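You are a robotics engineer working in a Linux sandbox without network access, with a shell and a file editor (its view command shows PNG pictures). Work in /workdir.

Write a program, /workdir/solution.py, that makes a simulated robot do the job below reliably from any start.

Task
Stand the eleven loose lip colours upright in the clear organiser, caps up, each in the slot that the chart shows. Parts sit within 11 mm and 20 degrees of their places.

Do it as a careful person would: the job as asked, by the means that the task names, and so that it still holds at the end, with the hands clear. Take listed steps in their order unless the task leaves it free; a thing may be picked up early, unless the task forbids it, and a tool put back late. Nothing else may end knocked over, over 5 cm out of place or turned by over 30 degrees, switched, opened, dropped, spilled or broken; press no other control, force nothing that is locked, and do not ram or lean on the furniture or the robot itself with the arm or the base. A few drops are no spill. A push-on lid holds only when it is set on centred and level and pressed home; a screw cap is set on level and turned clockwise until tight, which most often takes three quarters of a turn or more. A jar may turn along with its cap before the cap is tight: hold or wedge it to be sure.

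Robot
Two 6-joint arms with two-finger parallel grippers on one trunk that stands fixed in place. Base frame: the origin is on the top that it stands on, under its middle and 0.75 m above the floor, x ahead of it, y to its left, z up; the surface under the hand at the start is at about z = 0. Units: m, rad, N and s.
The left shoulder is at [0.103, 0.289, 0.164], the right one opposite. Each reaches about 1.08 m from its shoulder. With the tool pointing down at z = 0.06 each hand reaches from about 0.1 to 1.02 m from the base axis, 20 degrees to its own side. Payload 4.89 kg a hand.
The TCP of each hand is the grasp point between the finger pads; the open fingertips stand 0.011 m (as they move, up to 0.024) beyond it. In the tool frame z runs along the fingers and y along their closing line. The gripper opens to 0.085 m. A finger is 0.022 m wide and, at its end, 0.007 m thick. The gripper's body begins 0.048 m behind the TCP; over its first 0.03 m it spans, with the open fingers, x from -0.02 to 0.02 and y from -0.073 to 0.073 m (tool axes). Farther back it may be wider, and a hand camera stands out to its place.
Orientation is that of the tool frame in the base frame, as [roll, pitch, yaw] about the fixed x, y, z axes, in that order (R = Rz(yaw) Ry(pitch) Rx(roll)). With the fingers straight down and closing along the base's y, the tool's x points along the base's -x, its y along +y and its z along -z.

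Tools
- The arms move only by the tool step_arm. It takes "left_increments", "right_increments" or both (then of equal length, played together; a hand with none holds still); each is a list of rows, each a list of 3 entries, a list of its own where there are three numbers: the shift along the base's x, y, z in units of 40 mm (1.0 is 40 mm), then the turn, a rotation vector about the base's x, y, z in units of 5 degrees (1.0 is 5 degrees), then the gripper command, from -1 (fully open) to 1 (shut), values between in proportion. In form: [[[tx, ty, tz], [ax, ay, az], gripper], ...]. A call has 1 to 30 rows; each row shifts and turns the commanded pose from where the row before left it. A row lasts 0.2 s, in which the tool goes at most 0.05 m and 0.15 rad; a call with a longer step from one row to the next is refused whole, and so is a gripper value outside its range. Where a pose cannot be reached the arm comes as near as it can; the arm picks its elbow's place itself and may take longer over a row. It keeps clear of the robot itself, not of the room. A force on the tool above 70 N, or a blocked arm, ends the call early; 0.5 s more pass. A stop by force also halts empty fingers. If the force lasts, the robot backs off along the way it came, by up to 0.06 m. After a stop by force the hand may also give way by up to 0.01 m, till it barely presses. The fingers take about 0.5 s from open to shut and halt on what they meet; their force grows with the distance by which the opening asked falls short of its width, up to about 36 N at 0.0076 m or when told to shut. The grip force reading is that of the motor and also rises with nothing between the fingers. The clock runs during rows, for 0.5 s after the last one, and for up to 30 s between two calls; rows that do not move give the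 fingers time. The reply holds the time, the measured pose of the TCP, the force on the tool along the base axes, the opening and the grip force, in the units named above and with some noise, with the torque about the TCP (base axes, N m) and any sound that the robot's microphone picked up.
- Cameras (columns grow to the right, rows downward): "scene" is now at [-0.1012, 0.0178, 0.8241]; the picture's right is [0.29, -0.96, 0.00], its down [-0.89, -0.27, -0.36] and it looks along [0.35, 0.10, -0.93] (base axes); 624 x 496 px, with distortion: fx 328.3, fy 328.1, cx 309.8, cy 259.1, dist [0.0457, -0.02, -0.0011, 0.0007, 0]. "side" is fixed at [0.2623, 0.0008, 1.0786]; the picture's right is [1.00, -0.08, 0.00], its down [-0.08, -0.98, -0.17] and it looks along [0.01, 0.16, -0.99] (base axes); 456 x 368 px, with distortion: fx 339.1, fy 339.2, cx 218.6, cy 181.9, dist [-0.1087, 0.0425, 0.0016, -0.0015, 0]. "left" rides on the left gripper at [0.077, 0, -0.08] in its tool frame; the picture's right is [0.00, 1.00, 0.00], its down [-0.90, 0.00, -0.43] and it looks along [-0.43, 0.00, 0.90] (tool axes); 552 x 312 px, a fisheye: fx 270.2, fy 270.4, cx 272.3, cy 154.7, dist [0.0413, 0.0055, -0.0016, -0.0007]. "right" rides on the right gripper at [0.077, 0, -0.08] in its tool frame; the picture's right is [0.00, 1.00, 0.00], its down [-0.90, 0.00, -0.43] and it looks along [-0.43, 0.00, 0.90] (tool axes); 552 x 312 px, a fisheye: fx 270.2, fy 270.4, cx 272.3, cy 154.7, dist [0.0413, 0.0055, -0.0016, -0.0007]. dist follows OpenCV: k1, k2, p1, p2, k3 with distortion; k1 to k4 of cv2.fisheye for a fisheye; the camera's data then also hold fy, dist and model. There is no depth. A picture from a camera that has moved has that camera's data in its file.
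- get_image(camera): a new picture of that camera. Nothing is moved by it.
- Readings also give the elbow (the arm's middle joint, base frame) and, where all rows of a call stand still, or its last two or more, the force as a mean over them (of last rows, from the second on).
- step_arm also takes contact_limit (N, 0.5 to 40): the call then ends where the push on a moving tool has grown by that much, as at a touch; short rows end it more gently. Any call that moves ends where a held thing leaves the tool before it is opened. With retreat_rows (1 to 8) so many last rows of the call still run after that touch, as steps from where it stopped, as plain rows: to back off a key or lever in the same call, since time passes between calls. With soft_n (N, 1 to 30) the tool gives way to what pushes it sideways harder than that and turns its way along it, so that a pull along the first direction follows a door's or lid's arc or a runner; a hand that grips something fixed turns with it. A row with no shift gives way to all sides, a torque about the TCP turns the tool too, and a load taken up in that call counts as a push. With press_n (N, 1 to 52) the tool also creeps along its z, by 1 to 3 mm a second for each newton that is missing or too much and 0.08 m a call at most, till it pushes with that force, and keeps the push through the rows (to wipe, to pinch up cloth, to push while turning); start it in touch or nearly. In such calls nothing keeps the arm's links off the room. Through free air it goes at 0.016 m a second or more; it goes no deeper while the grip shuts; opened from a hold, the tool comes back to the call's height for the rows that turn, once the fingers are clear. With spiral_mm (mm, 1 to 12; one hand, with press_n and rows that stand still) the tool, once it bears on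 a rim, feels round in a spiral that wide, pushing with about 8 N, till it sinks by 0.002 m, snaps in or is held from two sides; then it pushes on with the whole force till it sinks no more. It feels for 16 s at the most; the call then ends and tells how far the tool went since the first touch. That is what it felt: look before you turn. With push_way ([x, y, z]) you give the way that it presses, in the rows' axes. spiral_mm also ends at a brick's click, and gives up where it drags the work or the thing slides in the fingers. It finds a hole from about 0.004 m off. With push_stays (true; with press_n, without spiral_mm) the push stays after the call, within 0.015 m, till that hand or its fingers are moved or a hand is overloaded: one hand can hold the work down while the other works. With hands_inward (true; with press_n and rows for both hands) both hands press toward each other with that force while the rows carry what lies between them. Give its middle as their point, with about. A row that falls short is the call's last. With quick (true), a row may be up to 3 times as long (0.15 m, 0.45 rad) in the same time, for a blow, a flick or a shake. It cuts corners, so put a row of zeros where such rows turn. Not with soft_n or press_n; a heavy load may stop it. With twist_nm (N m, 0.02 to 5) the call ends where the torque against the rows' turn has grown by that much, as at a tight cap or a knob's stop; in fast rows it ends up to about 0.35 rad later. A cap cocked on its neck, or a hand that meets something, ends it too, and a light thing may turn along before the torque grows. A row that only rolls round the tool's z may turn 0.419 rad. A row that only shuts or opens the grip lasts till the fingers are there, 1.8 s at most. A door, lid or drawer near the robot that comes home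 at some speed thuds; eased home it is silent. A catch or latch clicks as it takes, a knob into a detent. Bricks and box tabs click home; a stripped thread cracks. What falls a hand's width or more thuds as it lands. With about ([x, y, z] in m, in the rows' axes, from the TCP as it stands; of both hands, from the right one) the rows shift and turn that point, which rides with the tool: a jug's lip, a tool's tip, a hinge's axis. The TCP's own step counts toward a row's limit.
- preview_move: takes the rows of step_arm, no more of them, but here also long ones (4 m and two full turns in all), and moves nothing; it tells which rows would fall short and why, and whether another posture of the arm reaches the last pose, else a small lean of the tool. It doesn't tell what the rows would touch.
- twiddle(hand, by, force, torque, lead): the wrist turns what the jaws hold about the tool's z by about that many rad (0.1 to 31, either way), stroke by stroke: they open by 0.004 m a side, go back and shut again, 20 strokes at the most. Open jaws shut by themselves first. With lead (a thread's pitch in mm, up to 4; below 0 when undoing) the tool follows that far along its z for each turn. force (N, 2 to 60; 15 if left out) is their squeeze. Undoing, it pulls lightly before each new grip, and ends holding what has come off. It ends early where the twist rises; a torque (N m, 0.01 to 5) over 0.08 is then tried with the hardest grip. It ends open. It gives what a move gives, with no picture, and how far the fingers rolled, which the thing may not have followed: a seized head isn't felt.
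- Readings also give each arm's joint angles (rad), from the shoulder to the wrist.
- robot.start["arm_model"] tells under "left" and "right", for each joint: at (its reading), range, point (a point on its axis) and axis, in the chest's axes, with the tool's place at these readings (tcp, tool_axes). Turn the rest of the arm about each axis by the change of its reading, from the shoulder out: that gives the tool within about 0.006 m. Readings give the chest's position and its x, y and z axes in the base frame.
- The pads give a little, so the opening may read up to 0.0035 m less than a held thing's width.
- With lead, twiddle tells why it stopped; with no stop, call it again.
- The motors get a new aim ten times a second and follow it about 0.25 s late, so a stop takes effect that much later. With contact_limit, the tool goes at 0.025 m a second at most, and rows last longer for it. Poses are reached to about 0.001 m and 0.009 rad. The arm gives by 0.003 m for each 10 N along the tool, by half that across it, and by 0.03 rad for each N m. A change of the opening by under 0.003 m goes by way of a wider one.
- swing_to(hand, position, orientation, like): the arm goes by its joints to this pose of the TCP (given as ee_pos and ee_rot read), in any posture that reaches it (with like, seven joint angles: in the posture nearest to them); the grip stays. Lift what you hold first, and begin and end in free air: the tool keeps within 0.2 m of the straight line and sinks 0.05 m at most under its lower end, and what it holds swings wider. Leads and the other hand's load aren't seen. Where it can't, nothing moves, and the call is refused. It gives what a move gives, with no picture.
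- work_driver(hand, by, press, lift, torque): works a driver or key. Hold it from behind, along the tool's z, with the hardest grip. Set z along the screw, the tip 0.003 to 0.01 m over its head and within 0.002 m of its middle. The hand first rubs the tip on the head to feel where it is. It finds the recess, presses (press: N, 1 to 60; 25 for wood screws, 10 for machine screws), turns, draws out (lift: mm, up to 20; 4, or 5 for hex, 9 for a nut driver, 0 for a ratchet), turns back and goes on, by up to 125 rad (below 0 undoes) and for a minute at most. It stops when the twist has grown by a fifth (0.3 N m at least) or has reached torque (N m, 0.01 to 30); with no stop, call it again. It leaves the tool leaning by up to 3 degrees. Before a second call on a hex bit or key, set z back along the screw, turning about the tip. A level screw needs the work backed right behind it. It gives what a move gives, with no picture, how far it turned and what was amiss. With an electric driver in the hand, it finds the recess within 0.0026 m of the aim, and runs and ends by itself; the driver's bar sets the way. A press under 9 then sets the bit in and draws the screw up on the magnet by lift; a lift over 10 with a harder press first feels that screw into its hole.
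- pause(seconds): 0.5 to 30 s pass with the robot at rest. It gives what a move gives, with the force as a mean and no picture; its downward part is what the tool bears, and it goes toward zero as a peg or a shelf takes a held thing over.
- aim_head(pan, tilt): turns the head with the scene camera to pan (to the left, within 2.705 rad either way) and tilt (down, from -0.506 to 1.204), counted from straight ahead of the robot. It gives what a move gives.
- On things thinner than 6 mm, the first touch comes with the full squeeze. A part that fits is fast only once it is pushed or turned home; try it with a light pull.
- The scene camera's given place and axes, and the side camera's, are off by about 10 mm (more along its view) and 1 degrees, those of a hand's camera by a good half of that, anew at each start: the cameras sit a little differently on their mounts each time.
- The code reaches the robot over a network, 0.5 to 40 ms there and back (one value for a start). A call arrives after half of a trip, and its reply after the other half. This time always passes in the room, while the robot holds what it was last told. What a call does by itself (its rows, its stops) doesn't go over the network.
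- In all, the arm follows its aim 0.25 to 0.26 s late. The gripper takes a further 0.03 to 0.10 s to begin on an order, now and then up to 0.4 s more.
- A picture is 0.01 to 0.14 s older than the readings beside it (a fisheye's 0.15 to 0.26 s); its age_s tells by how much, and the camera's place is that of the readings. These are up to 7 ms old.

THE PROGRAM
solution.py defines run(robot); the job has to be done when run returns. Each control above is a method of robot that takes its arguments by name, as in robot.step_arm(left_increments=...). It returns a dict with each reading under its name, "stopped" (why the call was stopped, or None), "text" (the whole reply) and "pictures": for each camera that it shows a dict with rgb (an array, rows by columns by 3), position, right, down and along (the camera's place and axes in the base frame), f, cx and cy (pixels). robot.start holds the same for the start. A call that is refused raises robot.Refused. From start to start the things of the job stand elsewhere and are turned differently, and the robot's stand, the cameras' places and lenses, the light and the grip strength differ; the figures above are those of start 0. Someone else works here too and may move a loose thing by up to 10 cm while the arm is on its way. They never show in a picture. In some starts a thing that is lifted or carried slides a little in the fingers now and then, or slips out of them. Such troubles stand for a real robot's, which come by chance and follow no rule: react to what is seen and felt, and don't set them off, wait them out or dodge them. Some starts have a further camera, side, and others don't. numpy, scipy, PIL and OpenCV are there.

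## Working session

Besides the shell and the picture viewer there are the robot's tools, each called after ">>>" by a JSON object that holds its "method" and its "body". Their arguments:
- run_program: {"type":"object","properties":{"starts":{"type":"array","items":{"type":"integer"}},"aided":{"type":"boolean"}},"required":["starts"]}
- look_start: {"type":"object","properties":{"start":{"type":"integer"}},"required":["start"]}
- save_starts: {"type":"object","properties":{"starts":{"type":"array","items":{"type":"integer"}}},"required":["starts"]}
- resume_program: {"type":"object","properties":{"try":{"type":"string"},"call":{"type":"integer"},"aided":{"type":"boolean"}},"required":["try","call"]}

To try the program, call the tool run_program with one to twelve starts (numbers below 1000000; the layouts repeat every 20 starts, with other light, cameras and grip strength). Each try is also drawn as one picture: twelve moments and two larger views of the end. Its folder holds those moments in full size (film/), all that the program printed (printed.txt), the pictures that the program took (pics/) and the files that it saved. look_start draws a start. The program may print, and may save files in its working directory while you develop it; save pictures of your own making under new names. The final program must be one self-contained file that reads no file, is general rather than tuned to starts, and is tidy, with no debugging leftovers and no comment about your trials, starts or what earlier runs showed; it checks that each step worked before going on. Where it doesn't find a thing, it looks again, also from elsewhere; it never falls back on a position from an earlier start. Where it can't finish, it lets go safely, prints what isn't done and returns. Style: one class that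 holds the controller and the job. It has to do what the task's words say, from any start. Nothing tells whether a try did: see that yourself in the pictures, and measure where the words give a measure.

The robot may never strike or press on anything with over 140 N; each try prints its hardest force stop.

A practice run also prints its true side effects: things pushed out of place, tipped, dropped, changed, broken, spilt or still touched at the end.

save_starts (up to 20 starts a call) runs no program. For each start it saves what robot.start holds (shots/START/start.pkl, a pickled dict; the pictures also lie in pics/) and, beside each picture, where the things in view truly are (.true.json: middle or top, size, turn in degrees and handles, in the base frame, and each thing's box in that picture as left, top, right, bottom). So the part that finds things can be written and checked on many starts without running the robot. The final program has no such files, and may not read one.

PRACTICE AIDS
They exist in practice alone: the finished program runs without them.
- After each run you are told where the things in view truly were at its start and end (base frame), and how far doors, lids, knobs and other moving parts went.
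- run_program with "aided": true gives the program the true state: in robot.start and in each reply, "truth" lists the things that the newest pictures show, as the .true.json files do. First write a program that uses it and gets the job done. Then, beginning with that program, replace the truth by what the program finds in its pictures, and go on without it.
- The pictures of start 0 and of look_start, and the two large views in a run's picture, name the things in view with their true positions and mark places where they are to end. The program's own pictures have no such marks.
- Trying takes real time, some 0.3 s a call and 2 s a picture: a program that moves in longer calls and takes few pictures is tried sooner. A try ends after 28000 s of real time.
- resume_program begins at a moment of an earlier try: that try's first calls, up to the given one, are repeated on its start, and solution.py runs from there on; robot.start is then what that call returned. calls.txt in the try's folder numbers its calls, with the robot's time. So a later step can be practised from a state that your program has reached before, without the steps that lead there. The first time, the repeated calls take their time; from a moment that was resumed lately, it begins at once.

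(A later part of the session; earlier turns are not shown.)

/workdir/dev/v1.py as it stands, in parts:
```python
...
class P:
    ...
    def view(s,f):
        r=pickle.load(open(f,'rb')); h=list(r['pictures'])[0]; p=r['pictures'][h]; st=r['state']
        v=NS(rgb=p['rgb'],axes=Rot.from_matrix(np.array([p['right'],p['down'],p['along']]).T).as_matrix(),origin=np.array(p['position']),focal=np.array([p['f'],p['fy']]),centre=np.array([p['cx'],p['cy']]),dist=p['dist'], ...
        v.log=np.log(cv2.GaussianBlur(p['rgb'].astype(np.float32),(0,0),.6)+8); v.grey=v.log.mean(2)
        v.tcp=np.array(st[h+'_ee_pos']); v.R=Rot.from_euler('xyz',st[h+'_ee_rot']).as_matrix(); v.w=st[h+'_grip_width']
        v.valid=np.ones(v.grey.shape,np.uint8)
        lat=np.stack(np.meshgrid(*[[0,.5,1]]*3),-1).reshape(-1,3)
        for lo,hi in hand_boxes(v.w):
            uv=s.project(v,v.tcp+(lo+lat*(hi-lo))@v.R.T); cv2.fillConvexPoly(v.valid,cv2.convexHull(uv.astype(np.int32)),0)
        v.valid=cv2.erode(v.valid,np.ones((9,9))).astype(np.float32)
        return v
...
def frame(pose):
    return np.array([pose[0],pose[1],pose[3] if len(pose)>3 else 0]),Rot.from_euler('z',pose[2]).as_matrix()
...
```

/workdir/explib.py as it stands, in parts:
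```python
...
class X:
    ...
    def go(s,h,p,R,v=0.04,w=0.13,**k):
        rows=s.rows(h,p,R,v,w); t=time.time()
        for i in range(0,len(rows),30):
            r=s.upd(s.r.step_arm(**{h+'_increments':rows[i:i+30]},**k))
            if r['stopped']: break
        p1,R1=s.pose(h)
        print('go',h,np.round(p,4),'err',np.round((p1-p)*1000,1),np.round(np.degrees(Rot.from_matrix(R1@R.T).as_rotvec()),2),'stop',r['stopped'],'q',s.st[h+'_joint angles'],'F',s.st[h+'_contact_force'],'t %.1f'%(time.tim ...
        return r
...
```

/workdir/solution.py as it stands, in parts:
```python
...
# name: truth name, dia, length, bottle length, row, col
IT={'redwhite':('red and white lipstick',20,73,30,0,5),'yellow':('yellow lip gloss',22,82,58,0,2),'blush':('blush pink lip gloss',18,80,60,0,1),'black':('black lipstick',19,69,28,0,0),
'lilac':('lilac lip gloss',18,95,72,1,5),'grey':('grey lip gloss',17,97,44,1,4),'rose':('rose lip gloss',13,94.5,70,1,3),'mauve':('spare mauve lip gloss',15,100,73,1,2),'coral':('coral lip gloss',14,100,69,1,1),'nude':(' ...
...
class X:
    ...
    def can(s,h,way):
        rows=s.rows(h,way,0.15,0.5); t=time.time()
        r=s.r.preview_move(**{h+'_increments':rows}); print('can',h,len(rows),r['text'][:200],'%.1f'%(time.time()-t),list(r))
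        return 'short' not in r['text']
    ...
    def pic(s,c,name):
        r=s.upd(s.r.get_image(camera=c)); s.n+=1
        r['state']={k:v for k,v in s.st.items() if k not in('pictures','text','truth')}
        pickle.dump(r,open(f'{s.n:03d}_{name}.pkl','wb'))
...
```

View /workdir/tmp/a.png

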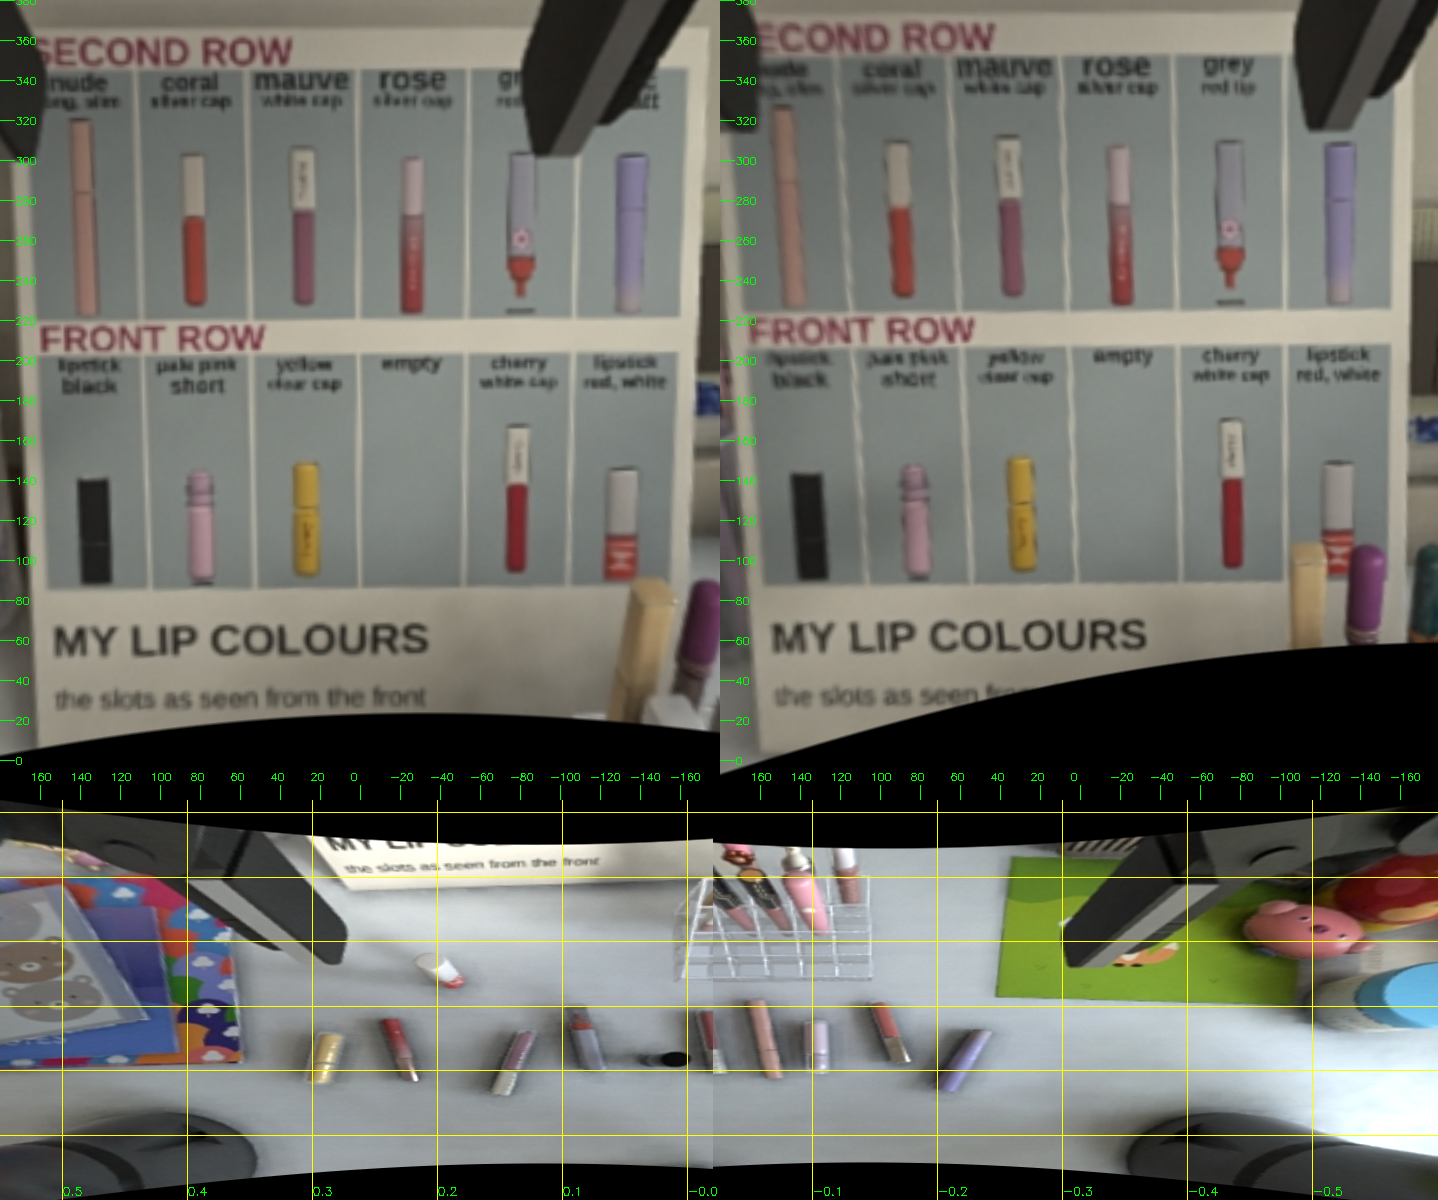

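```bash
cd /workdir
cat > mk.sh <<'E'
#!/bin/bash
cd /workdir; cat dev/main.py > solution.py; for h in "$@"; do cat dev/$h.py >> solution.py; done; python -m py_compile solution.py
E
chmod +x mk.sh
cat > dev/main.py <<'E'
"""Stand the eleven loose lip colours in the clear organiser, caps up, as the chart shows.

The right arm is parked and the left one does the work, guided by its hand camera. A lying
tube is first laid on a free part of the desk, then taken by its cap with the hand at 45 degrees,
so that a quarter turn of the hand stands it up. Every move is checked beforehand against a model
of the hand and of the things seen, and every step is checked afterwards.

A pose is [x, y, z, yaw, tilt]: the TCP in metres, then degrees. At tilt 0 the fingers point down;
a positive tilt swings them toward the yaw direction, with the camera underneath.
A tone is (brightness, red, blue), as logarithms relative to the bare desk.
"""
from itertools import product
from types import SimpleNamespace

import cv2
import numpy as np
from scipy.ndimage import map_coordinates
from scipy.optimize import least_squares, linear_sum_assignment
from scipy.spatial.distance import cdist
from scipy.spatial.transform import Rotation

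# Diameter, length and height of the seam under the cap, then the coloured bands from the foot up:
# from, to, width (all in mm) and tone.
TUBES = {
    "red and white lipstick": (20, 73, 28, [(0, 28, 20, -.45, .65, -.05), (28, 73, 20, .1, 0, 0)]),
    "black lipstick": (19, 69, 26, [(0, 69, 19, -1.8, 0, .03)]),
    "yellow gloss": (22, 83, 50, [(8.5, 49, 15.5, -.04, .15, -.38), (51, 79, 15.5, 0, .14, -.35)]),
    "pale pink gloss": (18, 80, 50, [(5, 50, 14, .12, .09, .02), (50, 73, 12, .05, .06, .035)]),
    "lilac gloss": (18, 95, 63.5, [(2, 20, 15, -.15, .07, .06), (20, 95.5, 17.5, -.12, .06, .21)]),
    "grey gloss": (17, 97, 34, [(12, 26, 6, -.5, .24, -.03), (26, 34, 16.5, -.55, .68, -.1),
                                (34, 97, 17, -.07, .01, .04)]),
    "rose gloss": (13, 95, 61.5, [(1, 32, 13, -.7, .73, -.02), (32, 61.5, 13, -.42, .44, 0),
                                  (61.5, 95.5, 13, -.18, .14, -.04)]),
    "mauve gloss": (15, 100, 64, [(7.5, 64, 11.5, -.24, .22, .055), (64, 101, 15, .09, .025, -.05)]),
    "coral gloss": (14, 97, 59.5, [(7.5, 59.5, 11.5, -.22, .44, -.05), (59.5, 98, 14, -.3, .09, -.12)]),
    "nude gloss": (13, 118, 75.5, [(-.5, 75.5, 13, -.05, .22, -.075), (75.5, 118.5, 13, -.04, .21, -.09)]),
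    "cherry gloss": (15, 100, 64, [(7.5, 64, 11.5, -.35, .47, .015), (64, 101, 15, .12, .02, -.045)]),
}

# The organiser: four rows of six slots under a rim that rises toward the back.
PITCH = np.array([.02588, .02616])
FRONT_RIM, RIM_RISE = .0177, .461
SLOT_FLOORS = (.003, .008)
BACK_ROW_TOPS = {2: .119, 3: .149}

# The chart: its lean, the width of a cell, the spans of the front and the second row up its face,
# and the scale of its drawings.
CHART_LEAN, CHART_CELL, CHART_SCALE = 71, .0517, .75
CHART_ROWS = ((.083, .198), (.214, .332))

# The hand, in the tool frame.
FULL_OPENING = .085
PAD_HALF, PAD_TIP = .011, .0243
PAD_CORNER = np.array([-PAD_HALF, 0, PAD_TIP])
CAMERA = np.array([.077, 0, -.08])
SIGHT = np.array([-.32, 0, .947])
FINGER_BOXES = np.array([[(-.011, 0, -.014), (.011, .0072, PAD_TIP)], [(-.0075, 0, -.014), (.0075, .0135, .0185)],
                         [(-.014, -.002, -.034), (.014, .034, -.013)]])
BODY_BOXES = np.array([[(-.02, -.073, -.085), (.02, .073, -.034)], [(-.056, -.04, -.14), (.065, .04, -.068)],
                       [(.06, -.018, -.1), (.096, .018, -.062)], [(-.045, -.045, -.3), (.045, .045, -.14)]])
WRIST_BACK, WRIST_LINK, WRIST_SIDE, WRIST_RADIUS = .242, .1, .134, .058

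UP = np.array([0, 0, 1.])
TONES = np.array([[1 / 3, 1 / 3, 1 / 3], [1, -1, 0], [0, -1, 1]], np.float32)


def heading(degrees):
    angle = np.radians(degrees)
    return np.stack([np.cos(angle), np.sin(angle), 0 * angle], -1)


def bearing(vector):
    return np.degrees(np.arctan2(vector[..., 1], vector[..., 0]))


def unit(vector):
    return vector / (np.linalg.norm(vector, axis=-1, keepdims=True) + 1e-12)


def tool_axes(yaw, tilt):
    turn = Rotation.from_euler("ZY", np.stack([yaw, np.negative(tilt)], -1), degrees=True)
    return turn.as_matrix() * [-1, 1, -1]


def shifted(pose, shift):
    return np.r_[pose[:3] + shift, pose[3:]]


def sample(image, pixels):
    return cv2.remap(image, pixels.astype(np.float32), None, cv2.INTER_LINEAR)


def likeness(tone, wanted):
    """How well a tone agrees with the wanted one, from 0 to 1."""
    spread = .03 + .17 * np.hypot(wanted[1], wanted[2]) + .06 * max(-wanted[0] - 1, 0)
    error = (tone - wanted) / [.3 + .15 * abs(wanted[0]), spread, spread]
    return np.exp(-.5 * (error ** 2).sum(-1))


def contrast(difference):
    """How distinct a difference of tones is, from 0 to 1."""
    size = np.linalg.norm(difference / [.2, .06, .06], axis=-1)
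    return size / (size + .7)


class LipColourJob:
    """The controller and the job. A step that fails raises RuntimeError, and the job takes it up anew."""

    def __init__(self, robot):
        self.robot = robot
        self.readings = dict(robot.start)
        self.base = np.array(robot.start["arm_model"]["left"]["point"][0]) * [1, 1, 0]
        self.opening = {"left": FULL_OPENING, "right": FULL_OPENING}
        self.mount = np.zeros(6)
        self.desk_tint = None
        self.organiser = None
        self.chart = None
        self.headroom = .085
        self.held = None
        self.tubes = []
        for name, (diameter, length, seam, bands) in TUBES.items():
            self.tubes.append(SimpleNamespace(
                name=name, radius=diameter / 2e3, length=length / 1e3, seam=seam / 1e3,
                bands=np.array(bands) / [1e3, 1e3, 1e3, 1, 1, 1],
                foot=None, axis=None, slot=None, placed=False, failures=0))

    # ------------------------------------------------------------------ moving

    def tool(self, hand="left"):
        """The measured place and axes of the tool."""
        axes = Rotation.from_euler("xyz", self.readings[hand + "_ee_rot"]).as_matrix()
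        return np.array(self.readings[hand + "_ee_pos"]), axes

    def pose(self, hand="left"):
        """The measured pose, with the yaw wound up as far as the wrist is."""
        place, axes = self.tool(hand)
        yaw, pitch, _ = Rotation.from_matrix(axes * [-1, 1, -1]).as_euler("ZYX", degrees=True)
        joints = np.degrees(self.readings[hand + "_joint angles"])
        wound = (joints[-1] - joints[0]) * (1 if hand == "left" else -1)
        return np.r_[place, yaw + 360 * round((wound - yaw) / 360), -pitch]

    @staticmethod
    def subdivide(path, step, turn):
        poses = [path[0]]
        for a, b in zip(path, path[1:]):
            count = np.ceil(max(np.linalg.norm(b[:3] - a[:3]) / step, np.linalg.norm(b[3:] - a[3:]) / turn))
            poses += list(np.linspace(a, b, int(count) + 1)[1:])
        return np.array(poses)

    def grip_command(self, hand):
        return float(np.clip(1 - 2 * self.opening[hand] / FULL_OPENING, -1, 1))

    def rows(self, path, step, turn, hand="left"):
        poses = self.subdivide([self.pose(hand)] + list(path), step, turn)
        axes = tool_axes(poses[:, 3], poses[:, 4])
        axes[0] = self.tool(hand)[1]
        return [[((b[:3] - a[:3]) / .04).tolist(),
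                 (Rotation.from_matrix(new @ old.T).as_rotvec(degrees=True) / 5).tolist(), self.grip_command(hand)]
                for a, b, old, new in zip(poses, poses[1:], axes, axes[1:])]

    def play(self, rows, hand="left", **options):
        """Play rows; tell whether they were stopped, and notice a tube that has gone."""
        stopped = None
        for first in range(0, len(rows), 30):
            reply = self.robot.step_arm(**{hand + "_increments": rows[first:first + 30]}, **options)
            self.readings.update(reply)
            stopped = reply["stopped"]
            if stopped:
                break
        if self.held and not self.has(self.held.tube):
            tube, self.held = self.held.tube, None
            tube.foot = None
            raise RuntimeError(f"the {tube.name} left the fingers")
        return bool(stopped)

    def move(self, path, step=.04, hand="left"):
        self.play(self.rows(path, step, 7, hand), hand)
        error = self.pose(hand) - path[-1]
        if np.linalg.norm(error[:3]) > .008 or np.abs(error[3:]).max() > 3:
            raise RuntimeError(f"the {hand} arm did not get where it was sent")

    def slide(self, *legs, **options):
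        """Shift the tool without turning it; each leg is a shift and the length of its rows."""
        rows = []
        for shift, step in legs:
            count = int(np.ceil(np.linalg.norm(shift) / step))
            if count:
                rows += [[(shift / count / .04).tolist(), [0, 0, 0], self.grip_command("left")]] * count
        return self.play(rows, **options)

    def set_opening(self, width):
        if width != self.opening["left"]:
            self.opening["left"] = width
            self.play([[[0, 0, 0], [0, 0, 0], self.grip_command("left")]])

    def has(self, tube):
        return abs(self.readings["left_grip_width"] - 2 * tube.radius) < .0035

    def in_reach(self, path):
        rows = self.rows(path, .15, 40)
        if not rows:
            return True
        try:
            return "short" not in self.robot.preview_move(left_increments=rows)["text"]
        except self.robot.Refused:
            return False

    # ------------------------------------------------------------------ keeping clear

    @staticmethod
    def hand_boxes(opening):
        finger = FINGER_BOXES + [0, opening / 2, 0]
        return np.concatenate([finger, np.sort(finger * [1, -1, 1], axis=1), BODY_BOXES])

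    @staticmethod
    def tube_balls(foot, axis, radius, length, margin=0):
        """A tube as balls (x, y, z, radius): a string along its axis and a ring at either end."""
        string = foot + np.linspace(radius, length - radius, int(length / .005))[:, None] * axis
        across = unit(np.cross(axis, [.6, .5, .62]))
        ring = heading(np.arange(0, 360, 36)) @ [across, np.cross(axis, across), axis] * (radius - .002)
        rings = np.vstack([foot + .002 * axis + ring, foot + (length - .002) * axis + ring])
        return np.vstack([np.insert(string, 3, radius + margin, 1), np.insert(rings, 3, .002 + margin, 1)])

    def on_rim(self, row, column, organiser=None):
        """Points of the rim's plane, counted in slots from the front and from the left."""
        x, y, yaw, rise = self.organiser if organiser is None else organiser
        back, left = np.asarray(row)[..., None] * PITCH[0], (3 - np.asarray(column)[..., None]) * PITCH[1]
        return [x, y, FRONT_RIM + rise] + back * (heading(yaw) + RIM_RISE * UP) + left * heading(yaw + 90)

    def slot_floor(self, slot):
        return np.r_[self.on_rim(slot[0] + .5, slot[1] + .5)[:2], SLOT_FLOORS[slot[0]]]

    def fixed_balls(self):
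        """The organiser, the tubes in its back rows, and the clutter at both ends of the desk."""
        grid = np.array([(i, j) for i in range(13) for j in range(19) if i % 3 == 0 or j % 3 == 0]) / 3
        rim = self.on_rim(*grid.T)
        wall = rim[(grid[:, 0] == 0) | (grid[:, 1] % 6 == 0)] * [1, 1, .5]
        balls = [np.insert(np.vstack([rim, wall]), 3, .002, 1)]
        for (row, top), column in product(BACK_ROW_TOPS.items(), range(6)):
            foot = self.on_rim(row + .5, column + .5)
            balls.append(self.tube_balls(foot, UP, .009, top - foot[2], .002))
        x, y = self.organiser[:2]
        balls.append([(x + ahead, y + .44 + left, 0, .03)
                      for ahead, left in product(np.arange(-.12, .16, .025), (0, .04, .08))])
        balls.append([(x + ahead, y - .43, .06, .07) for ahead in np.arange(-.04, .2, .04)])
        return np.vstack(balls)

    def obstacles(self, but=None):
        balls = [self.fixed_balls()]
        for tube in self.tubes:
            if tube.foot is not None and tube is not but and not (self.held and tube is self.held.tube):
                margin = 0 if tube.placed else .004 if tube.axis[2] > .5 else .001
                balls.append(self.tube_balls(tube.foot, tube.axis, tube.radius, tube.length, margin))
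        return np.vstack(balls)

    def wrist(self, places, axes):
        """Centres of balls that cover the wrist's links, and the direction that the arm points in."""
        centre = places - WRIST_BACK * axes[:, :, 2]
        span = np.linalg.norm((centre - self.base)[:, :2], axis=1)
        pointing = bearing(centre - self.base) + np.degrees(np.arcsin(np.minimum(WRIST_SIDE / span, 1)))
        side = heading(pointing + 90)
        link = WRIST_LINK * unit(np.cross(side, axes[:, :, 2]))
        return np.stack([centre + k * link + j * WRIST_SIDE * side
                         for k, j in ((0, 0), (.5, 0), (1.2, 0), (1, .5), (1, 1))], 1), pointing

    def clearance(self, poses, opening, balls, held=None):
        """For each pose, how far the hand, the wrist and a held tube stay from the balls and the chart."""
        places, axes = poses[:, :3], tool_axes(poses[:, 3], poses[:, 4])
        boxes = self.hand_boxes(opening)
        gaps = np.full(len(poses), .03)
        local = (balls[None, :, :3] - places[:, None]) @ axes
        for low, high in boxes:
            pose, ball = np.nonzero(np.abs(local[..., 2] - (low[2] + high[2]) / 2)
                                    < (high[2] - low[2]) / 2 + balls[:, 3] + .03)
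            outside = np.maximum(low - local[pose, ball], local[pose, ball] - high)
            distance = np.linalg.norm(np.maximum(outside, 0), axis=1) + np.minimum(outside.max(1), 0)
            np.minimum.at(gaps, pose, distance - balls[ball, 3])
        centres, pointing = self.wrist(places, axes)
        radii = np.full(centres.shape[1], WRIST_RADIUS)
        if held:
            own = self.tube_balls(held.foot, held.axis, held.tube.radius, held.tube.length)
            centres = np.hstack([centres, places[:, None] + own[:, :3] @ axes.transpose(0, 2, 1)])
            radii = np.r_[radii, own[:, 3]]
        apart = cdist(centres.reshape(-1, 3), balls[:, :3]) - balls[:, 3]
        gaps = np.minimum(gaps, (apart.min(1).reshape(len(poses), -1) - radii).min(1))
        corners = np.array([corner for box in boxes for corner in product(*box.T)])
        points = np.hstack([centres, places[:, None] + corners @ axes.transpose(0, 2, 1)])
        radii = np.r_[radii, np.zeros(len(corners))]
        x, y, yaw = self.chart[:3] if self.chart is not None else self.organiser[:3] + [.125, 0, 0]
        facing = np.cos(np.radians(CHART_LEAN)) * UP - np.sin(np.radians(CHART_LEAN)) * heading(yaw)
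        gaps = np.minimum(gaps, ((points - [x, y, 0]) @ facing - radii).min(1) - .008)
        gaps = np.minimum(gaps, (points[..., 2] - radii).min(1) - self.headroom)
        return np.where(np.abs(poses[:, 3] - pointing) < 170, gaps, -1)

    def is_clear(self, path, balls, margin, held=None):
        """A path has to keep its margin, though near its ends it may be as close as they are."""
        poses = self.subdivide(path, .008, 4)
        gaps = self.clearance(poses, max(self.opening["left"], 2 * held.tube.radius if held else 0), balls, held)
        travel = np.r_[0, np.cumsum(np.linalg.norm(np.diff(poses, axis=0) * [1, 1, 1, .002, .002], axis=1))]
        needed = np.minimum(margin, np.minimum(gaps[0] + .05 * travel, max(gaps[-1], 0) + .05 * travel[-1]
                                               - .05 * travel))
        return (gaps >= needed - .001).all()

    def route(self, goal, then=(), start=None):
        """The lowest clear way to a pose, from which the arm can go on through the poses given; or None."""
        lead = [] if start is None else start
        here = lead[-1] if lead else self.pose()
        balls = self.obstacles()
        lane = self.organiser[0] - .06
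        refusals = 0
        for lift, detour in product((0, .02, .045, .08, .13, .2), range(4)):
            height = max(here[2], goal[2]) + lift
            first, last = shifted(here, (height - here[2]) * UP), shifted(goal, (height - goal[2]) * UP)
            middle = (first + last) / 2
            between = ([], [np.r_[first[:3], middle[3], last[4]]], [np.r_[lane, middle[1:]]],
                       [np.r_[lane, first[1:]], np.r_[lane, last[1:]]])[detour]
            path = [first] + between + [last, goal]
            if self.is_clear([here] + path, balls, .008, self.held):
                if self.in_reach(lead + path + list(then)):
                    return path
                refusals += 1
                if refusals == 3:
                    break
        for middle in (np.r_[lane, self.organiser[1], .24, 0, 0], np.r_[lane + .06, self.organiser[1] + .1, .2, 0, 0]):
            path = [shifted(here, .06 * UP), middle, shifted(goal, .06 * UP), goal]
            if self.is_clear([here] + path, balls, .008, self.held) and self.in_reach(lead + path + list(then)):
                return path
        return None

    def travel(self, goal):
        path = self.route(goal)
        if path:
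            self.move(path)
        return bool(path)

    # ------------------------------------------------------------------ seeing

    def look(self):
        """Let the arm settle and take a picture with the left hand's camera."""
        self.readings.update(self.robot.pause(seconds=.5))
        picture = self.robot.get_image(camera="left")["pictures"]["left"]
        return self.develop(picture, *self.tool(), self.readings["left_grip_width"])

    def develop(self, picture, place, axes, opening):
        logs = np.log(cv2.GaussianBlur(picture["rgb"].astype(np.float32), (0, 0), .6) + 8)
        view = SimpleNamespace(
            origin=np.array(picture["position"]), tool=(place, axes), opening=opening, grey=logs.mean(2),
            axes=Rotation.from_matrix(np.array([picture[k] for k in ("right", "down", "along")]).T).as_matrix(),
            focal=np.array([picture["f"], picture["fy"]]), centre=np.array([picture["cx"], picture["cy"]]),
            distortion=np.array(picture["dist"], float))
        self.mask_fingers(view)
        tone = logs @ TONES.T
        if self.desk_tint is None:
            self.desk_tint = np.median(tone[:150, 100:-100, 1:].reshape(-1, 2), 0)
        desk = view.valid * np.exp(-(((tone[..., 1:] - self.desk_tint) / .08) ** 2).sum(2))
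        level = np.median(view.grey[desk >= min(.4, desk.max())])
        desk = desk * np.exp(-((view.grey - level - .15) / .5) ** 2)
        sums = cv2.resize(np.dstack([tone * desk[..., None], desk]).astype(np.float32), None, fx=.125, fy=.125,
                          interpolation=cv2.INTER_AREA)
        sums = cv2.GaussianBlur(sums, (0, 0), 3) + .01 * np.r_[level, self.desk_tint, 1]
        view.tone = (tone - cv2.resize(sums[..., :3] / sums[..., 3:], tone.shape[1::-1])).astype(np.float32)
        return view

    def mask_fingers(self, view):
        view.valid = np.ones(view.grey.shape, np.float32)
        lattice = np.array(list(product((0, .5, 1), repeat=3)))
        for low, high in self.hand_boxes(view.opening)[:7]:
            self.hide(view, view.tool[0] + (low + lattice * (high - low)) @ view.tool[1].T)
        view.valid = cv2.erode(view.valid, np.ones((5, 5)))

    def hide(self, view, points):
        cv2.fillConvexPoly(view.valid, cv2.convexHull(self.project(view, points).astype(np.int32)), 0)

    def eye(self, view, mount=None):
        mount = self.mount if mount is None else mount
        return view.origin + view.axes @ mount[:3], view.axes @ Rotation.from_rotvec(mount[3:]).as_matrix()

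    def project(self, view, points, mount=None):
        origin, axes = self.eye(view, mount)
        local = (points - origin) @ axes
        radius = np.hypot(local[..., 0], local[..., 1]) + 1e-12
        angle = np.arctan2(radius, local[..., 2])
        bent = angle * np.polyval(np.r_[view.distortion[::-1], 1], angle * angle)
        return local[..., :2] * (bent / radius)[..., None] * view.focal + view.centre

    def rays(self, view, pixels):
        flat = cv2.fisheye.undistortPoints(((pixels - view.centre) / view.focal)[None], np.eye(3), view.distortion)
        return unit(np.insert(flat[0], 2, 1, 1) @ self.eye(view)[1].T)

    @staticmethod
    def viewpoint(target, yaw, tilt, distance):
        """The pose that shows a point just ahead of the fingers."""
        return np.r_[target - tool_axes(yaw, tilt) @ (CAMERA + distance * SIGHT), yaw, tilt]

    def look_at(self, target, yaw, tilt, distance):
        """Look at a point, from farther off where there is no room; None if the arm cannot get there."""
        for further in (0, .03, .07):
            pose = self.viewpoint(target, yaw, tilt, distance + further)
            if self.clearance(pose[None], self.opening["left"], self.obstacles(), self.held)[0] > .005:
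                if self.travel(pose):
                    return self.look()
        return None

    # ------------------------------------------------------------------ the organiser and the chart

    def find_panel(self, views, drawing, lead, step, height, lean, xs, ys, yaws):
        """Find a leaning panel by its bright lines. The drawing has a layer for the level lines and one for
        the rising lines, and begins `lead` pixels below the base line. Gives a score and x, y, yaw, rise."""
        slack, sideways = int(.012 / np.sin(np.radians(lean)) / step), int((ys[1] - ys[0]) / 2 / step)
        across = (np.arange(drawing.shape[1] + 2 * sideways) - sideways - (drawing.shape[1] - 1) / 2) * step
        along = (np.arange(drawing.shape[0] + 2 * slack) - slack - lead) * step
        best = (-np.inf, None)
        for yaw, x in product(yaws, xs):
            left = heading(yaw + 90)
            rising = heading(yaw) * np.cos(np.radians(lean)) + UP * np.sin(np.radians(lean))
            origin = np.array([x, np.mean(ys), height])
            points = origin + across[None, :, None] * left + along[:, None, None] * rising
            total = weight = 0
            for view in views:
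                pixels = self.project(view, points)
                grey, valid = sample(view.grey, pixels), sample(view.valid, pixels)[..., None]
                smooth = cv2.blur(grey, (7, 1)), cv2.blur(grey, (1, 7))
                ridges = np.dstack([layer - np.maximum(np.roll(layer, 2, axis), np.roll(layer, -2, axis))
                                    for axis, layer in enumerate(smooth)])
                total, weight = total + valid * np.clip(ridges / .05, 0, 1), weight + valid
            scores = cv2.matchTemplate(total / np.maximum(weight, 1), drawing, cv2.TM_CCORR)
            i, j = np.unravel_index(scores.argmax(), scores.shape)
            if scores[i, j] > best[0]:
                found = origin + (j - sideways) * step * left + (i - slack) * step * rising
                best = scores[i, j], np.array([found[0], found[1], yaw, found[2] - height])
        return best

    @staticmethod
    def line_drawing(level, rising, inside):
        """Lines count for a panel inside its outline, and against it where they run on outside."""
        lines = np.dstack([level, rising]) * np.where(inside, 1, -.5)[..., None]
        return (lines / lines[lines > 0].sum()).astype(np.float32)

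    def find_rim(self, views, xs, ys, yaws):
        step, lean = .0015, np.degrees(np.arctan(RIM_RISE))
        column, row = np.meshgrid(np.arange(-73, 74) * step / PITCH[1],
                                  np.arange(-24, 42) * step * np.cos(np.radians(lean)) / PITCH[0])
        drawing = self.line_drawing(*[np.exp(-((k - np.round(k)) / .05) ** 2) for k in (row, column)],
                                    (np.abs(column) < 3.15) & (row > -.15))
        return self.find_panel(views, drawing, 24, step, FRONT_RIM, lean, xs, ys, yaws)

    def find_rim_near(self, view, guess, reach):
        return self.find_rim([view], guess[0] + np.arange(-reach, reach + 1e-6, .008),
                             (guess[1] - reach, guess[1] + reach), guess[2] + np.arange(-4.5, 5, 1.5))[1]

    def rim_points(self, organiser, ahead=0):
        """Points on the walls' tops round the two free rows, each moved `ahead` along its wall."""
        spots = np.array([.25, .5, .75]) + ahead
        grid = [(i, j + k) for i, j, k in product(range(3), range(6), spots)]
        grid += [(i + k, j) for i, j, k in product(range(2), range(7), spots)]
        return self.on_rim(*np.array(grid).T, organiser)

    def rim_marks(self, view, organiser, mount, reach):
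        """Where the bright walls truly cross the picture near the expected points."""
        pixels = self.project(view, self.rim_points(organiser), mount)
        along = unit(self.project(view, self.rim_points(organiser, .01), mount) - pixels)
        normal = along[:, ::-1] * [1, -1]
        offsets = np.arange(-reach - 3, reach + 3.01, .25)
        patch = (pixels[:, None, None] + offsets[:, None, None] * normal[:, None, None]
                 + np.arange(-2, 3)[:, None] * along[:, None, None])
        grey = map_coordinates(view.grey, [patch[..., 1], patch[..., 0]], order=3, mode="nearest").mean(2)
        ridge = grey[:, 12:-12] - np.maximum(grey[:, :-24], grey[:, 24:])
        crest = grey[:, 12:-12] - (grey[:, 4:-20] + grey[:, 20:-4]) / 2
        best = np.where(ridge > ridge.max(1, keepdims=True) / 2, crest, -9).argmax(1)
        found = (ridge.max(1) > .025) & (best > 0) & (best < 8 * reach) & (sample(view.valid, pixels[None])[0] > .99)
        return pixels + offsets[12:-12][best][:, None] * normal, normal, found

    def fit_organiser(self, views):
        """Fit the organiser's pose and the camera's mount together; gives the share of the rim that agrees."""
        marks = [self.rim_marks(view, self.find_rim_near(view, self.organiser, .016), self.mount, 4) for view in views]

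        def errors(x):
            points = self.rim_points(np.r_[x[:3], 0])
            return np.concatenate([((self.project(view, points, x[3:]) - pixels) * normal).sum(1)[found]
                                   for view, (pixels, normal, found) in zip(views, marks)]
                                  + [x[3:] / np.repeat([.02, .02], 3)])

        x = np.r_[self.organiser[:3], self.mount]
        for loss, reach in (("soft_l1", 4), ("soft_l1", 3), ("cauchy", 2), ("cauchy", 2), ("cauchy", 2)):
            x = least_squares(errors, x, loss=loss, f_scale=.4, x_scale=[1, 1, 500, 1, 1, 1, 5, 5, 5]).x
            marks = [self.rim_marks(view, np.r_[x[:3], 0], x[3:], reach) for view in views]
        agreeing = (np.abs(errors(x)[:-6]) < .8).sum() / sum(len(found) for _, _, found in marks)
        return agreeing, np.r_[x[:3], 0], x[3:]

    def locate_organiser(self, views):
        score, self.organiser = self.find_rim(views, np.arange(.2, .46, .012), (-.35, .15), np.arange(-12, 13, 3))
        if score < .12:
            raise RuntimeError("the organiser was not found")
        for swing in (0, 12, -12):
            above = self.look_at(self.on_rim(1.2, 3), swing, -5, .26)
            if above is None:
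                continue
            self.organiser = self.find_rim_near(above, self.organiser, .04) * [1, 1, 1, 0]
            close = [self.look_at(self.on_rim(1.2, 3), yaw + swing, tilt, .21)
                     for yaw, tilt in ((-50, 28), (0, 42), (50, 28))]
            close = [above] + [view for view in close if view]
            agreeing, organiser, mount = self.fit_organiser(close)
            if agreeing > .7 and len(close) > 2:
                self.organiser, self.mount = organiser, mount
                return above
        raise RuntimeError("the organiser's slots could not be measured")

    def find_chart(self, view):
        step = .002
        column, height = np.meshgrid(np.arange(-110, 111) * step / CHART_CELL, np.arange(25, 180) * step)
        inside = (np.abs(column) < 3.3) & np.any([(height > low) & (height < high) for low, high in CHART_ROWS], 0)
        drawing = self.line_drawing(0 * column, np.exp(-((column - np.round(column)) / .04) ** 2), inside)
        x, y = self.organiser[:2]
        return self.find_panel([view], drawing, -25, step, 0, CHART_LEAN, x + np.arange(.1, .2, .005),
                               (y, y + .4), np.arange(-12, 13, 2))

    def chart_costs(self, view, chart):
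        """How badly each tube, and lastly nothing, fits the drawing in each of the twelve cells."""
        return None

    def read_chart(self):
        for ahead, left in ((.0, .19), (.02, .13), (-.01, .24)):
            if self.travel(np.r_[self.organiser[:2] + [ahead, left], .33, 0, 48]):
                view = self.look()
                score, self.chart = self.find_chart(view)
                return
        raise RuntimeError("the chart could not be read")

    # ------------------------------------------------------------------ the job

    def clear_the_view(self):
        """Draw both hands back from the desk and swing the right arm round behind the robot."""
        for hand in ("right", "left"):
            path = [np.array([.36, self.pose(hand)[1], .4, 0, 0])]
            if hand == "right":
                path += list(np.array([[.36, -.42, .36, 0, 0], [.27, -.68, .33, -30, 0], [.06, -.75, .3, -60, 0],
                                       [-.15, -.71, .3, -90, 0], [-.38, -.7, .3, -90, 0]]))
            self.move(path, hand=hand)

    def first_survey(self):
        views = []
        for y in (.17, -.03, -.23):
            self.move([np.array([.28, y, .23, 0, -12])])
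            views.append(self.look())
        return views


def run(robot):
    LipColourJob(robot).run()
E
cat > dev/hbase.py <<'E'

# ======================= DEBUG HARNESS =======================
import pickle, time
TRUE={'red and white lipstick':('red and white lipstick',30),'black lipstick':('black lipstick',28),'yellow gloss':('yellow lip gloss',58),'pale pink gloss':('blush pink lip gloss',60),'lilac gloss':('lilac lip gloss',72),'grey gloss':('grey lip gloss',44),'rose gloss':('rose lip gloss',70),'mauve gloss':('spare mauve lip gloss',73),'coral gloss':('coral lip gloss',69),'nude gloss':('slim nude lip gloss',84),'cherry gloss':('spare cherry lip gloss',73)}
def true_rod(T,name):
    n,bl=TRUE[name]; t=T.get(n)
    if t is None: return None
    w=T.get(n+' wand') or T.get(n+' cap'); c=np.array(t['centre']); tl=np.radians(t['tilt'])
    if t['tilt']>=85: u=heading(t['yaw']-90.)
    elif t['tilt']<=1: u=UP
    elif w is not None:
        d=unit(np.array(w['centre'])-c); u=unit(d*[1,1,0])*np.sin(tl)+UP*np.cos(tl)
    else: u=heading(t['yaw']-90.)*np.sin(tl)+UP*np.cos(tl)
    return c-u*bl/2e3,u
class Spy:
    def __init__(s,robot): s.r=robot; s.start=robot.start; s.Refused=robot.Refused; s.T={}; s.fresh={}; s.last=None; s.log=open('log.txt','w',buffering=1); s.np=0
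    def __getattr__(s,k):
        f=getattr(s.r,k)
        def g(**a):
            r=f(**a); s.last=r
            if k=='get_image':
                s.fresh={t['name']:t for t in r.get('truth',[])}; s.T.update(s.fresh)
            if k=='preview_move':
                s.np+=1
                if 'short' in r['text']: print('   preview',r['text'][:150],file=s.log)
            elif r.get('stopped') or 'heard' in r['text']: print('   stop',(r.get('stopped') or '')[:110],[l for l in r['text'].split('\n') if 'heard' in l],file=s.log)
            return r
        return g
class Debug(LipColourJob):
    def __init__(s,robot):
        super().__init__(Spy(robot)); s.n=0; s.tag='x'; s.t0=time.time()
    def say(s,*a): print('%6.1f %4.0f'%(s.readings['clock'],time.time()-s.t0),*a,file=s.robot.log)
    def look(s):
        v=super().look(); s.n+=1; import sys
        who=[sys._getframe(i).f_code.co_name for i in (1,2)]; who=who[1] if who[0]=='look_at' else who[0]
        r=dict(s.robot.last); r['state']={k:x for k,x in s.readings.items() if k not in('pictures','text','truth','arm_model')}
        r['job']=dict(mount=s.mount,organiser=s.organiser,chart=s.chart,tint=s.desk_tint,tubes={t.name:(t.foot,t.axis,t.placed,t.slot) for t in s.tubes},held=s.held and (s.held.tube.name,s.held.foot,s.held.axis))
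        pickle.dump(r,open(f'{s.n:03d}_{s.tag}_{who}.pkl','wb')); s.say('look',s.n,who,np.round(s.pose(),3).tolist()); return v
    def fit_organiser(s,views):
        r=super().fit_organiser(views); s.say('organiser %.2f'%r[0],np.round(r[1],4),np.round(r[2][:3]*1e3,1),np.round(np.degrees(r[2][3:]),2)); return r
    def find_chart(s,view):
        r=super().find_chart(view); s.say('chart %.2f'%r[0],np.round(r[1],4),s.robot.T.get('lip colour chart',{}).get('centre')); return r
E
cat > dev/hdata.py <<'E'
def run(robot):
    j=Debug(robot); j.clear_the_view(); V=j.first_survey(); j.locate_organiser(V); j.read_chart()
    j.tag='c2'; j.travel(np.r_[j.organiser[:2]+[.02,.13],.33,0,48]); j.find_chart(j.look())
    j.tag='zone'; j.look_at(np.r_[j.organiser[:2]+[.03,.22],0],0,-5,.3)
    j.set_opening(.03)
    for t in j.tubes:
        r=true_rod(j.robot.T,t.name)
        if r: t.foot,t.axis=r
    j.headroom=0
    for t in sorted([t for t in j.tubes if t.foot is not None],key=lambda t:-t.foot[1]):
        j.tag=t.name.split()[0]; c=t.foot+t.axis*t.length/2
        if t.axis[2]>.5:
            got=0
            for yaw in (-40,40,0,80,-80,110):
                got+=j.look_at(c,yaw,45,.19) is not None
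                if got==2: break
        else:
            for tilt in (0,-20,-40):
                if j.look_at(c,bearing(-t.axis),tilt,.19): break
    j.say('previews',j.robot.np)
E
./mk.sh hbase hdata
```

```text
(no output)
```

>>> {"method": "run_program", "body": {"starts": [16,17], "aided": true}}

```text
start 16: the program ran to its end; ended at 111 s after 123 calls; force stops 0; side effects: none; picture: runs/014_start16/film.png
truly, at the start (base frame, m): slim nude lip gloss middle [0.258, -0.124, 0.007], turned -96.0 degrees; coral lip gloss middle [0.28, -0.221, 0.007], turned -95.0 degrees; spare mauve lip gloss middle [0.243, 0.082, 0.008], turned -77.0 degrees; rose lip gloss middle [0.245, 0.172, 0.007], turned -90.0 degrees; grey lip gloss middle [0.236, 0.021, 0.008], turned -84.0 degrees; lilac lip gloss middle [0.272, -0.26, 0.008], turned -86.0 degrees; black lipstick middle [0.285, -0.027, 0.014], turned 107.0 degrees; blush pink lip gloss middle [0.276, -0.18, 0.009], turned -99.0 degrees; yellow lip gloss middle [0.242, 0.21, 0.011], turned -91.0 degrees; spare cherry lip gloss middle [0.271, -0.067, 0.008], turned -95.0 degrees; red and white lipstick middle [0.363, 0.251, 0.015], turned 66.0 degrees; grey-blue click pen button middle [0.598, 0.327, 0.168], slid to -0.0 (shut 0.0, open 0.005); green-capped pen cap middle [0.552, 0.292, 0.123], turned -59.0 degrees; white and lime pen button middle [0.614, 0.313, 0.166], slid to -0.0 (shut 0.0, open 0.005); mint pen cap middle [0.566, 0.321, 0.13], turned -59.0 degrees; grey-capped pen cap middle [0.556, 0.276, 0.119], turned -59.0 degrees
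truly, at the end (base frame, m): slim nude lip gloss middle [0.258, -0.124, 0.007], turned -96.0 degrees; coral lip gloss middle [0.28, -0.221, 0.007], turned -95.0 degrees; spare mauve lip gloss middle [0.243, 0.082, 0.008], turned -77.0 degrees; rose lip gloss middle [0.245, 0.172, 0.007], turned -90.0 degrees; grey lip gloss middle [0.236, 0.021, 0.008], turned -84.0 degrees; lilac lip gloss middle [0.272, -0.26, 0.008], turned -86.0 degrees; black lipstick middle [0.285, -0.027, 0.014], turned 107.0 degrees; blush pink lip gloss middle [0.276, -0.18, 0.009], turned -99.0 degrees; yellow lip gloss middle [0.242, 0.21, 0.011], turned -91.0 degrees; spare cherry lip gloss middle [0.271, -0.067, 0.008], turned -95.0 degrees; red and white lipstick middle [0.363, 0.251, 0.015], turned 66.0 degrees; lilac lip gloss wand middle [0.249, -0.262, 0.009], turned -86.0 degrees; coral lip gloss wand middle [0.255, -0.219, 0.007], turned -95.0 degrees; blush pink lip gloss wand middle [0.256, -0.177, 0.009], turned -99.0 degrees; pink pearl lip gloss wand middle [0.402, -0.155, 0.077], turned -90.0 degrees; brick-red lip gloss wand middle [0.428, -0.18, 0.095], turned -90.0 degrees
truly, parts that move: grey-blue click pen button slides from 0 (shut) to 5 (open) mm: -0 at the start, -0 to -0 on the way, -0 at the end; white and lime pen button slides from 0 (shut) to 5 (open) mm: -0 at the start, -0 to -0 on the way, -0 at the end

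start 17: the program ran to its end; ended at 112 s after 112 calls; force stops 0; side effects: none; picture: runs/014_start17/film.png
truly, at the start (base frame, m): slim nude lip gloss middle [0.187, -0.105, 0.007], turned -92.0 degrees; coral lip gloss middle [0.214, -0.203, 0.007], turned -88.0 degrees; spare mauve lip gloss middle [0.183, 0.079, 0.008], turned -103.0 degrees; rose lip gloss middle [0.195, 0.172, 0.007], turned -90.0 degrees; grey lip gloss middle [0.234, 0.028, 0.008], turned -89.0 degrees; lilac lip gloss middle [0.211, -0.261, 0.008], turned -85.0 degrees; black lipstick middle [0.249, -0.029, 0.014], turned 34.0 degrees; blush pink lip gloss middle [0.191, -0.163, 0.009], turned -82.0 degrees; yellow lip gloss middle [0.184, 0.21, 0.011], turned -85.0 degrees; spare cherry lip gloss middle [0.194, -0.069, 0.008], turned -93.0 degrees; red and white lipstick middle [0.222, 0.131, 0.015], turned -39.0 degrees; grey-blue click pen button middle [0.548, 0.327, 0.168], slid to -0.0 (shut 0.0, open 0.005); white and lime pen button middle [0.564, 0.313, 0.166], slid to -0.0 (shut 0.0, open 0.005); gold pen cap middle [0.568, 0.296, 0.148], turned -59.0 degrees; mint pen cap middle [0.516, 0.321, 0.13], turned -59.0 degrees; black gel pen cap middle [0.565, 0.28, 0.138], turned -59.0 degrees
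truly, at the end (base frame, m): slim nude lip gloss middle [0.187, -0.105, 0.007], turned -92.0 degrees; coral lip gloss middle [0.214, -0.203, 0.007], turned -88.0 degrees; spare mauve lip gloss middle [0.183, 0.079, 0.008], turned -103.0 degrees; rose lip gloss middle [0.195, 0.172, 0.007], turned -90.0 degrees; grey lip gloss middle [0.234, 0.028, 0.008], turned -89.0 degrees; lilac lip gloss middle [0.211, -0.261, 0.008], turned -85.0 degrees; black lipstick middle [0.249, -0.029, 0.014], turned 34.0 degrees; blush pink lip gloss middle [0.191, -0.163, 0.009], turned -82.0 degrees; yellow lip gloss middle [0.184, 0.21, 0.011], turned -85.0 degrees; spare cherry lip gloss middle [0.194, -0.069, 0.008], turned -93.0 degrees; red and white lipstick middle [0.222, 0.131, 0.015], turned -39.0 degrees; lilac lip gloss wand middle [0.188, -0.263, 0.009], turned -85.0 degrees; coral lip gloss wand middle [0.189, -0.204, 0.007], turned -88.0 degrees; blush pink lip gloss wand middle [0.172, -0.166, 0.009], turned -82.0 degrees; pink pearl lip gloss wand middle [0.352, -0.155, 0.077], turned -90.0 degrees; brick-red lip gloss wand middle [0.378, -0.18, 0.095], turned -90.0 degrees
truly, parts that move: grey-blue click pen button slides from 0 (shut) to 5 (open) mm: -0 at the start, -0 to -0 on the way, -0 at the end; white and lime pen button slides from 0 (shut) to 5 (open) mm: -0 at the start, -0 to -0 on the way, -0 at the end
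```

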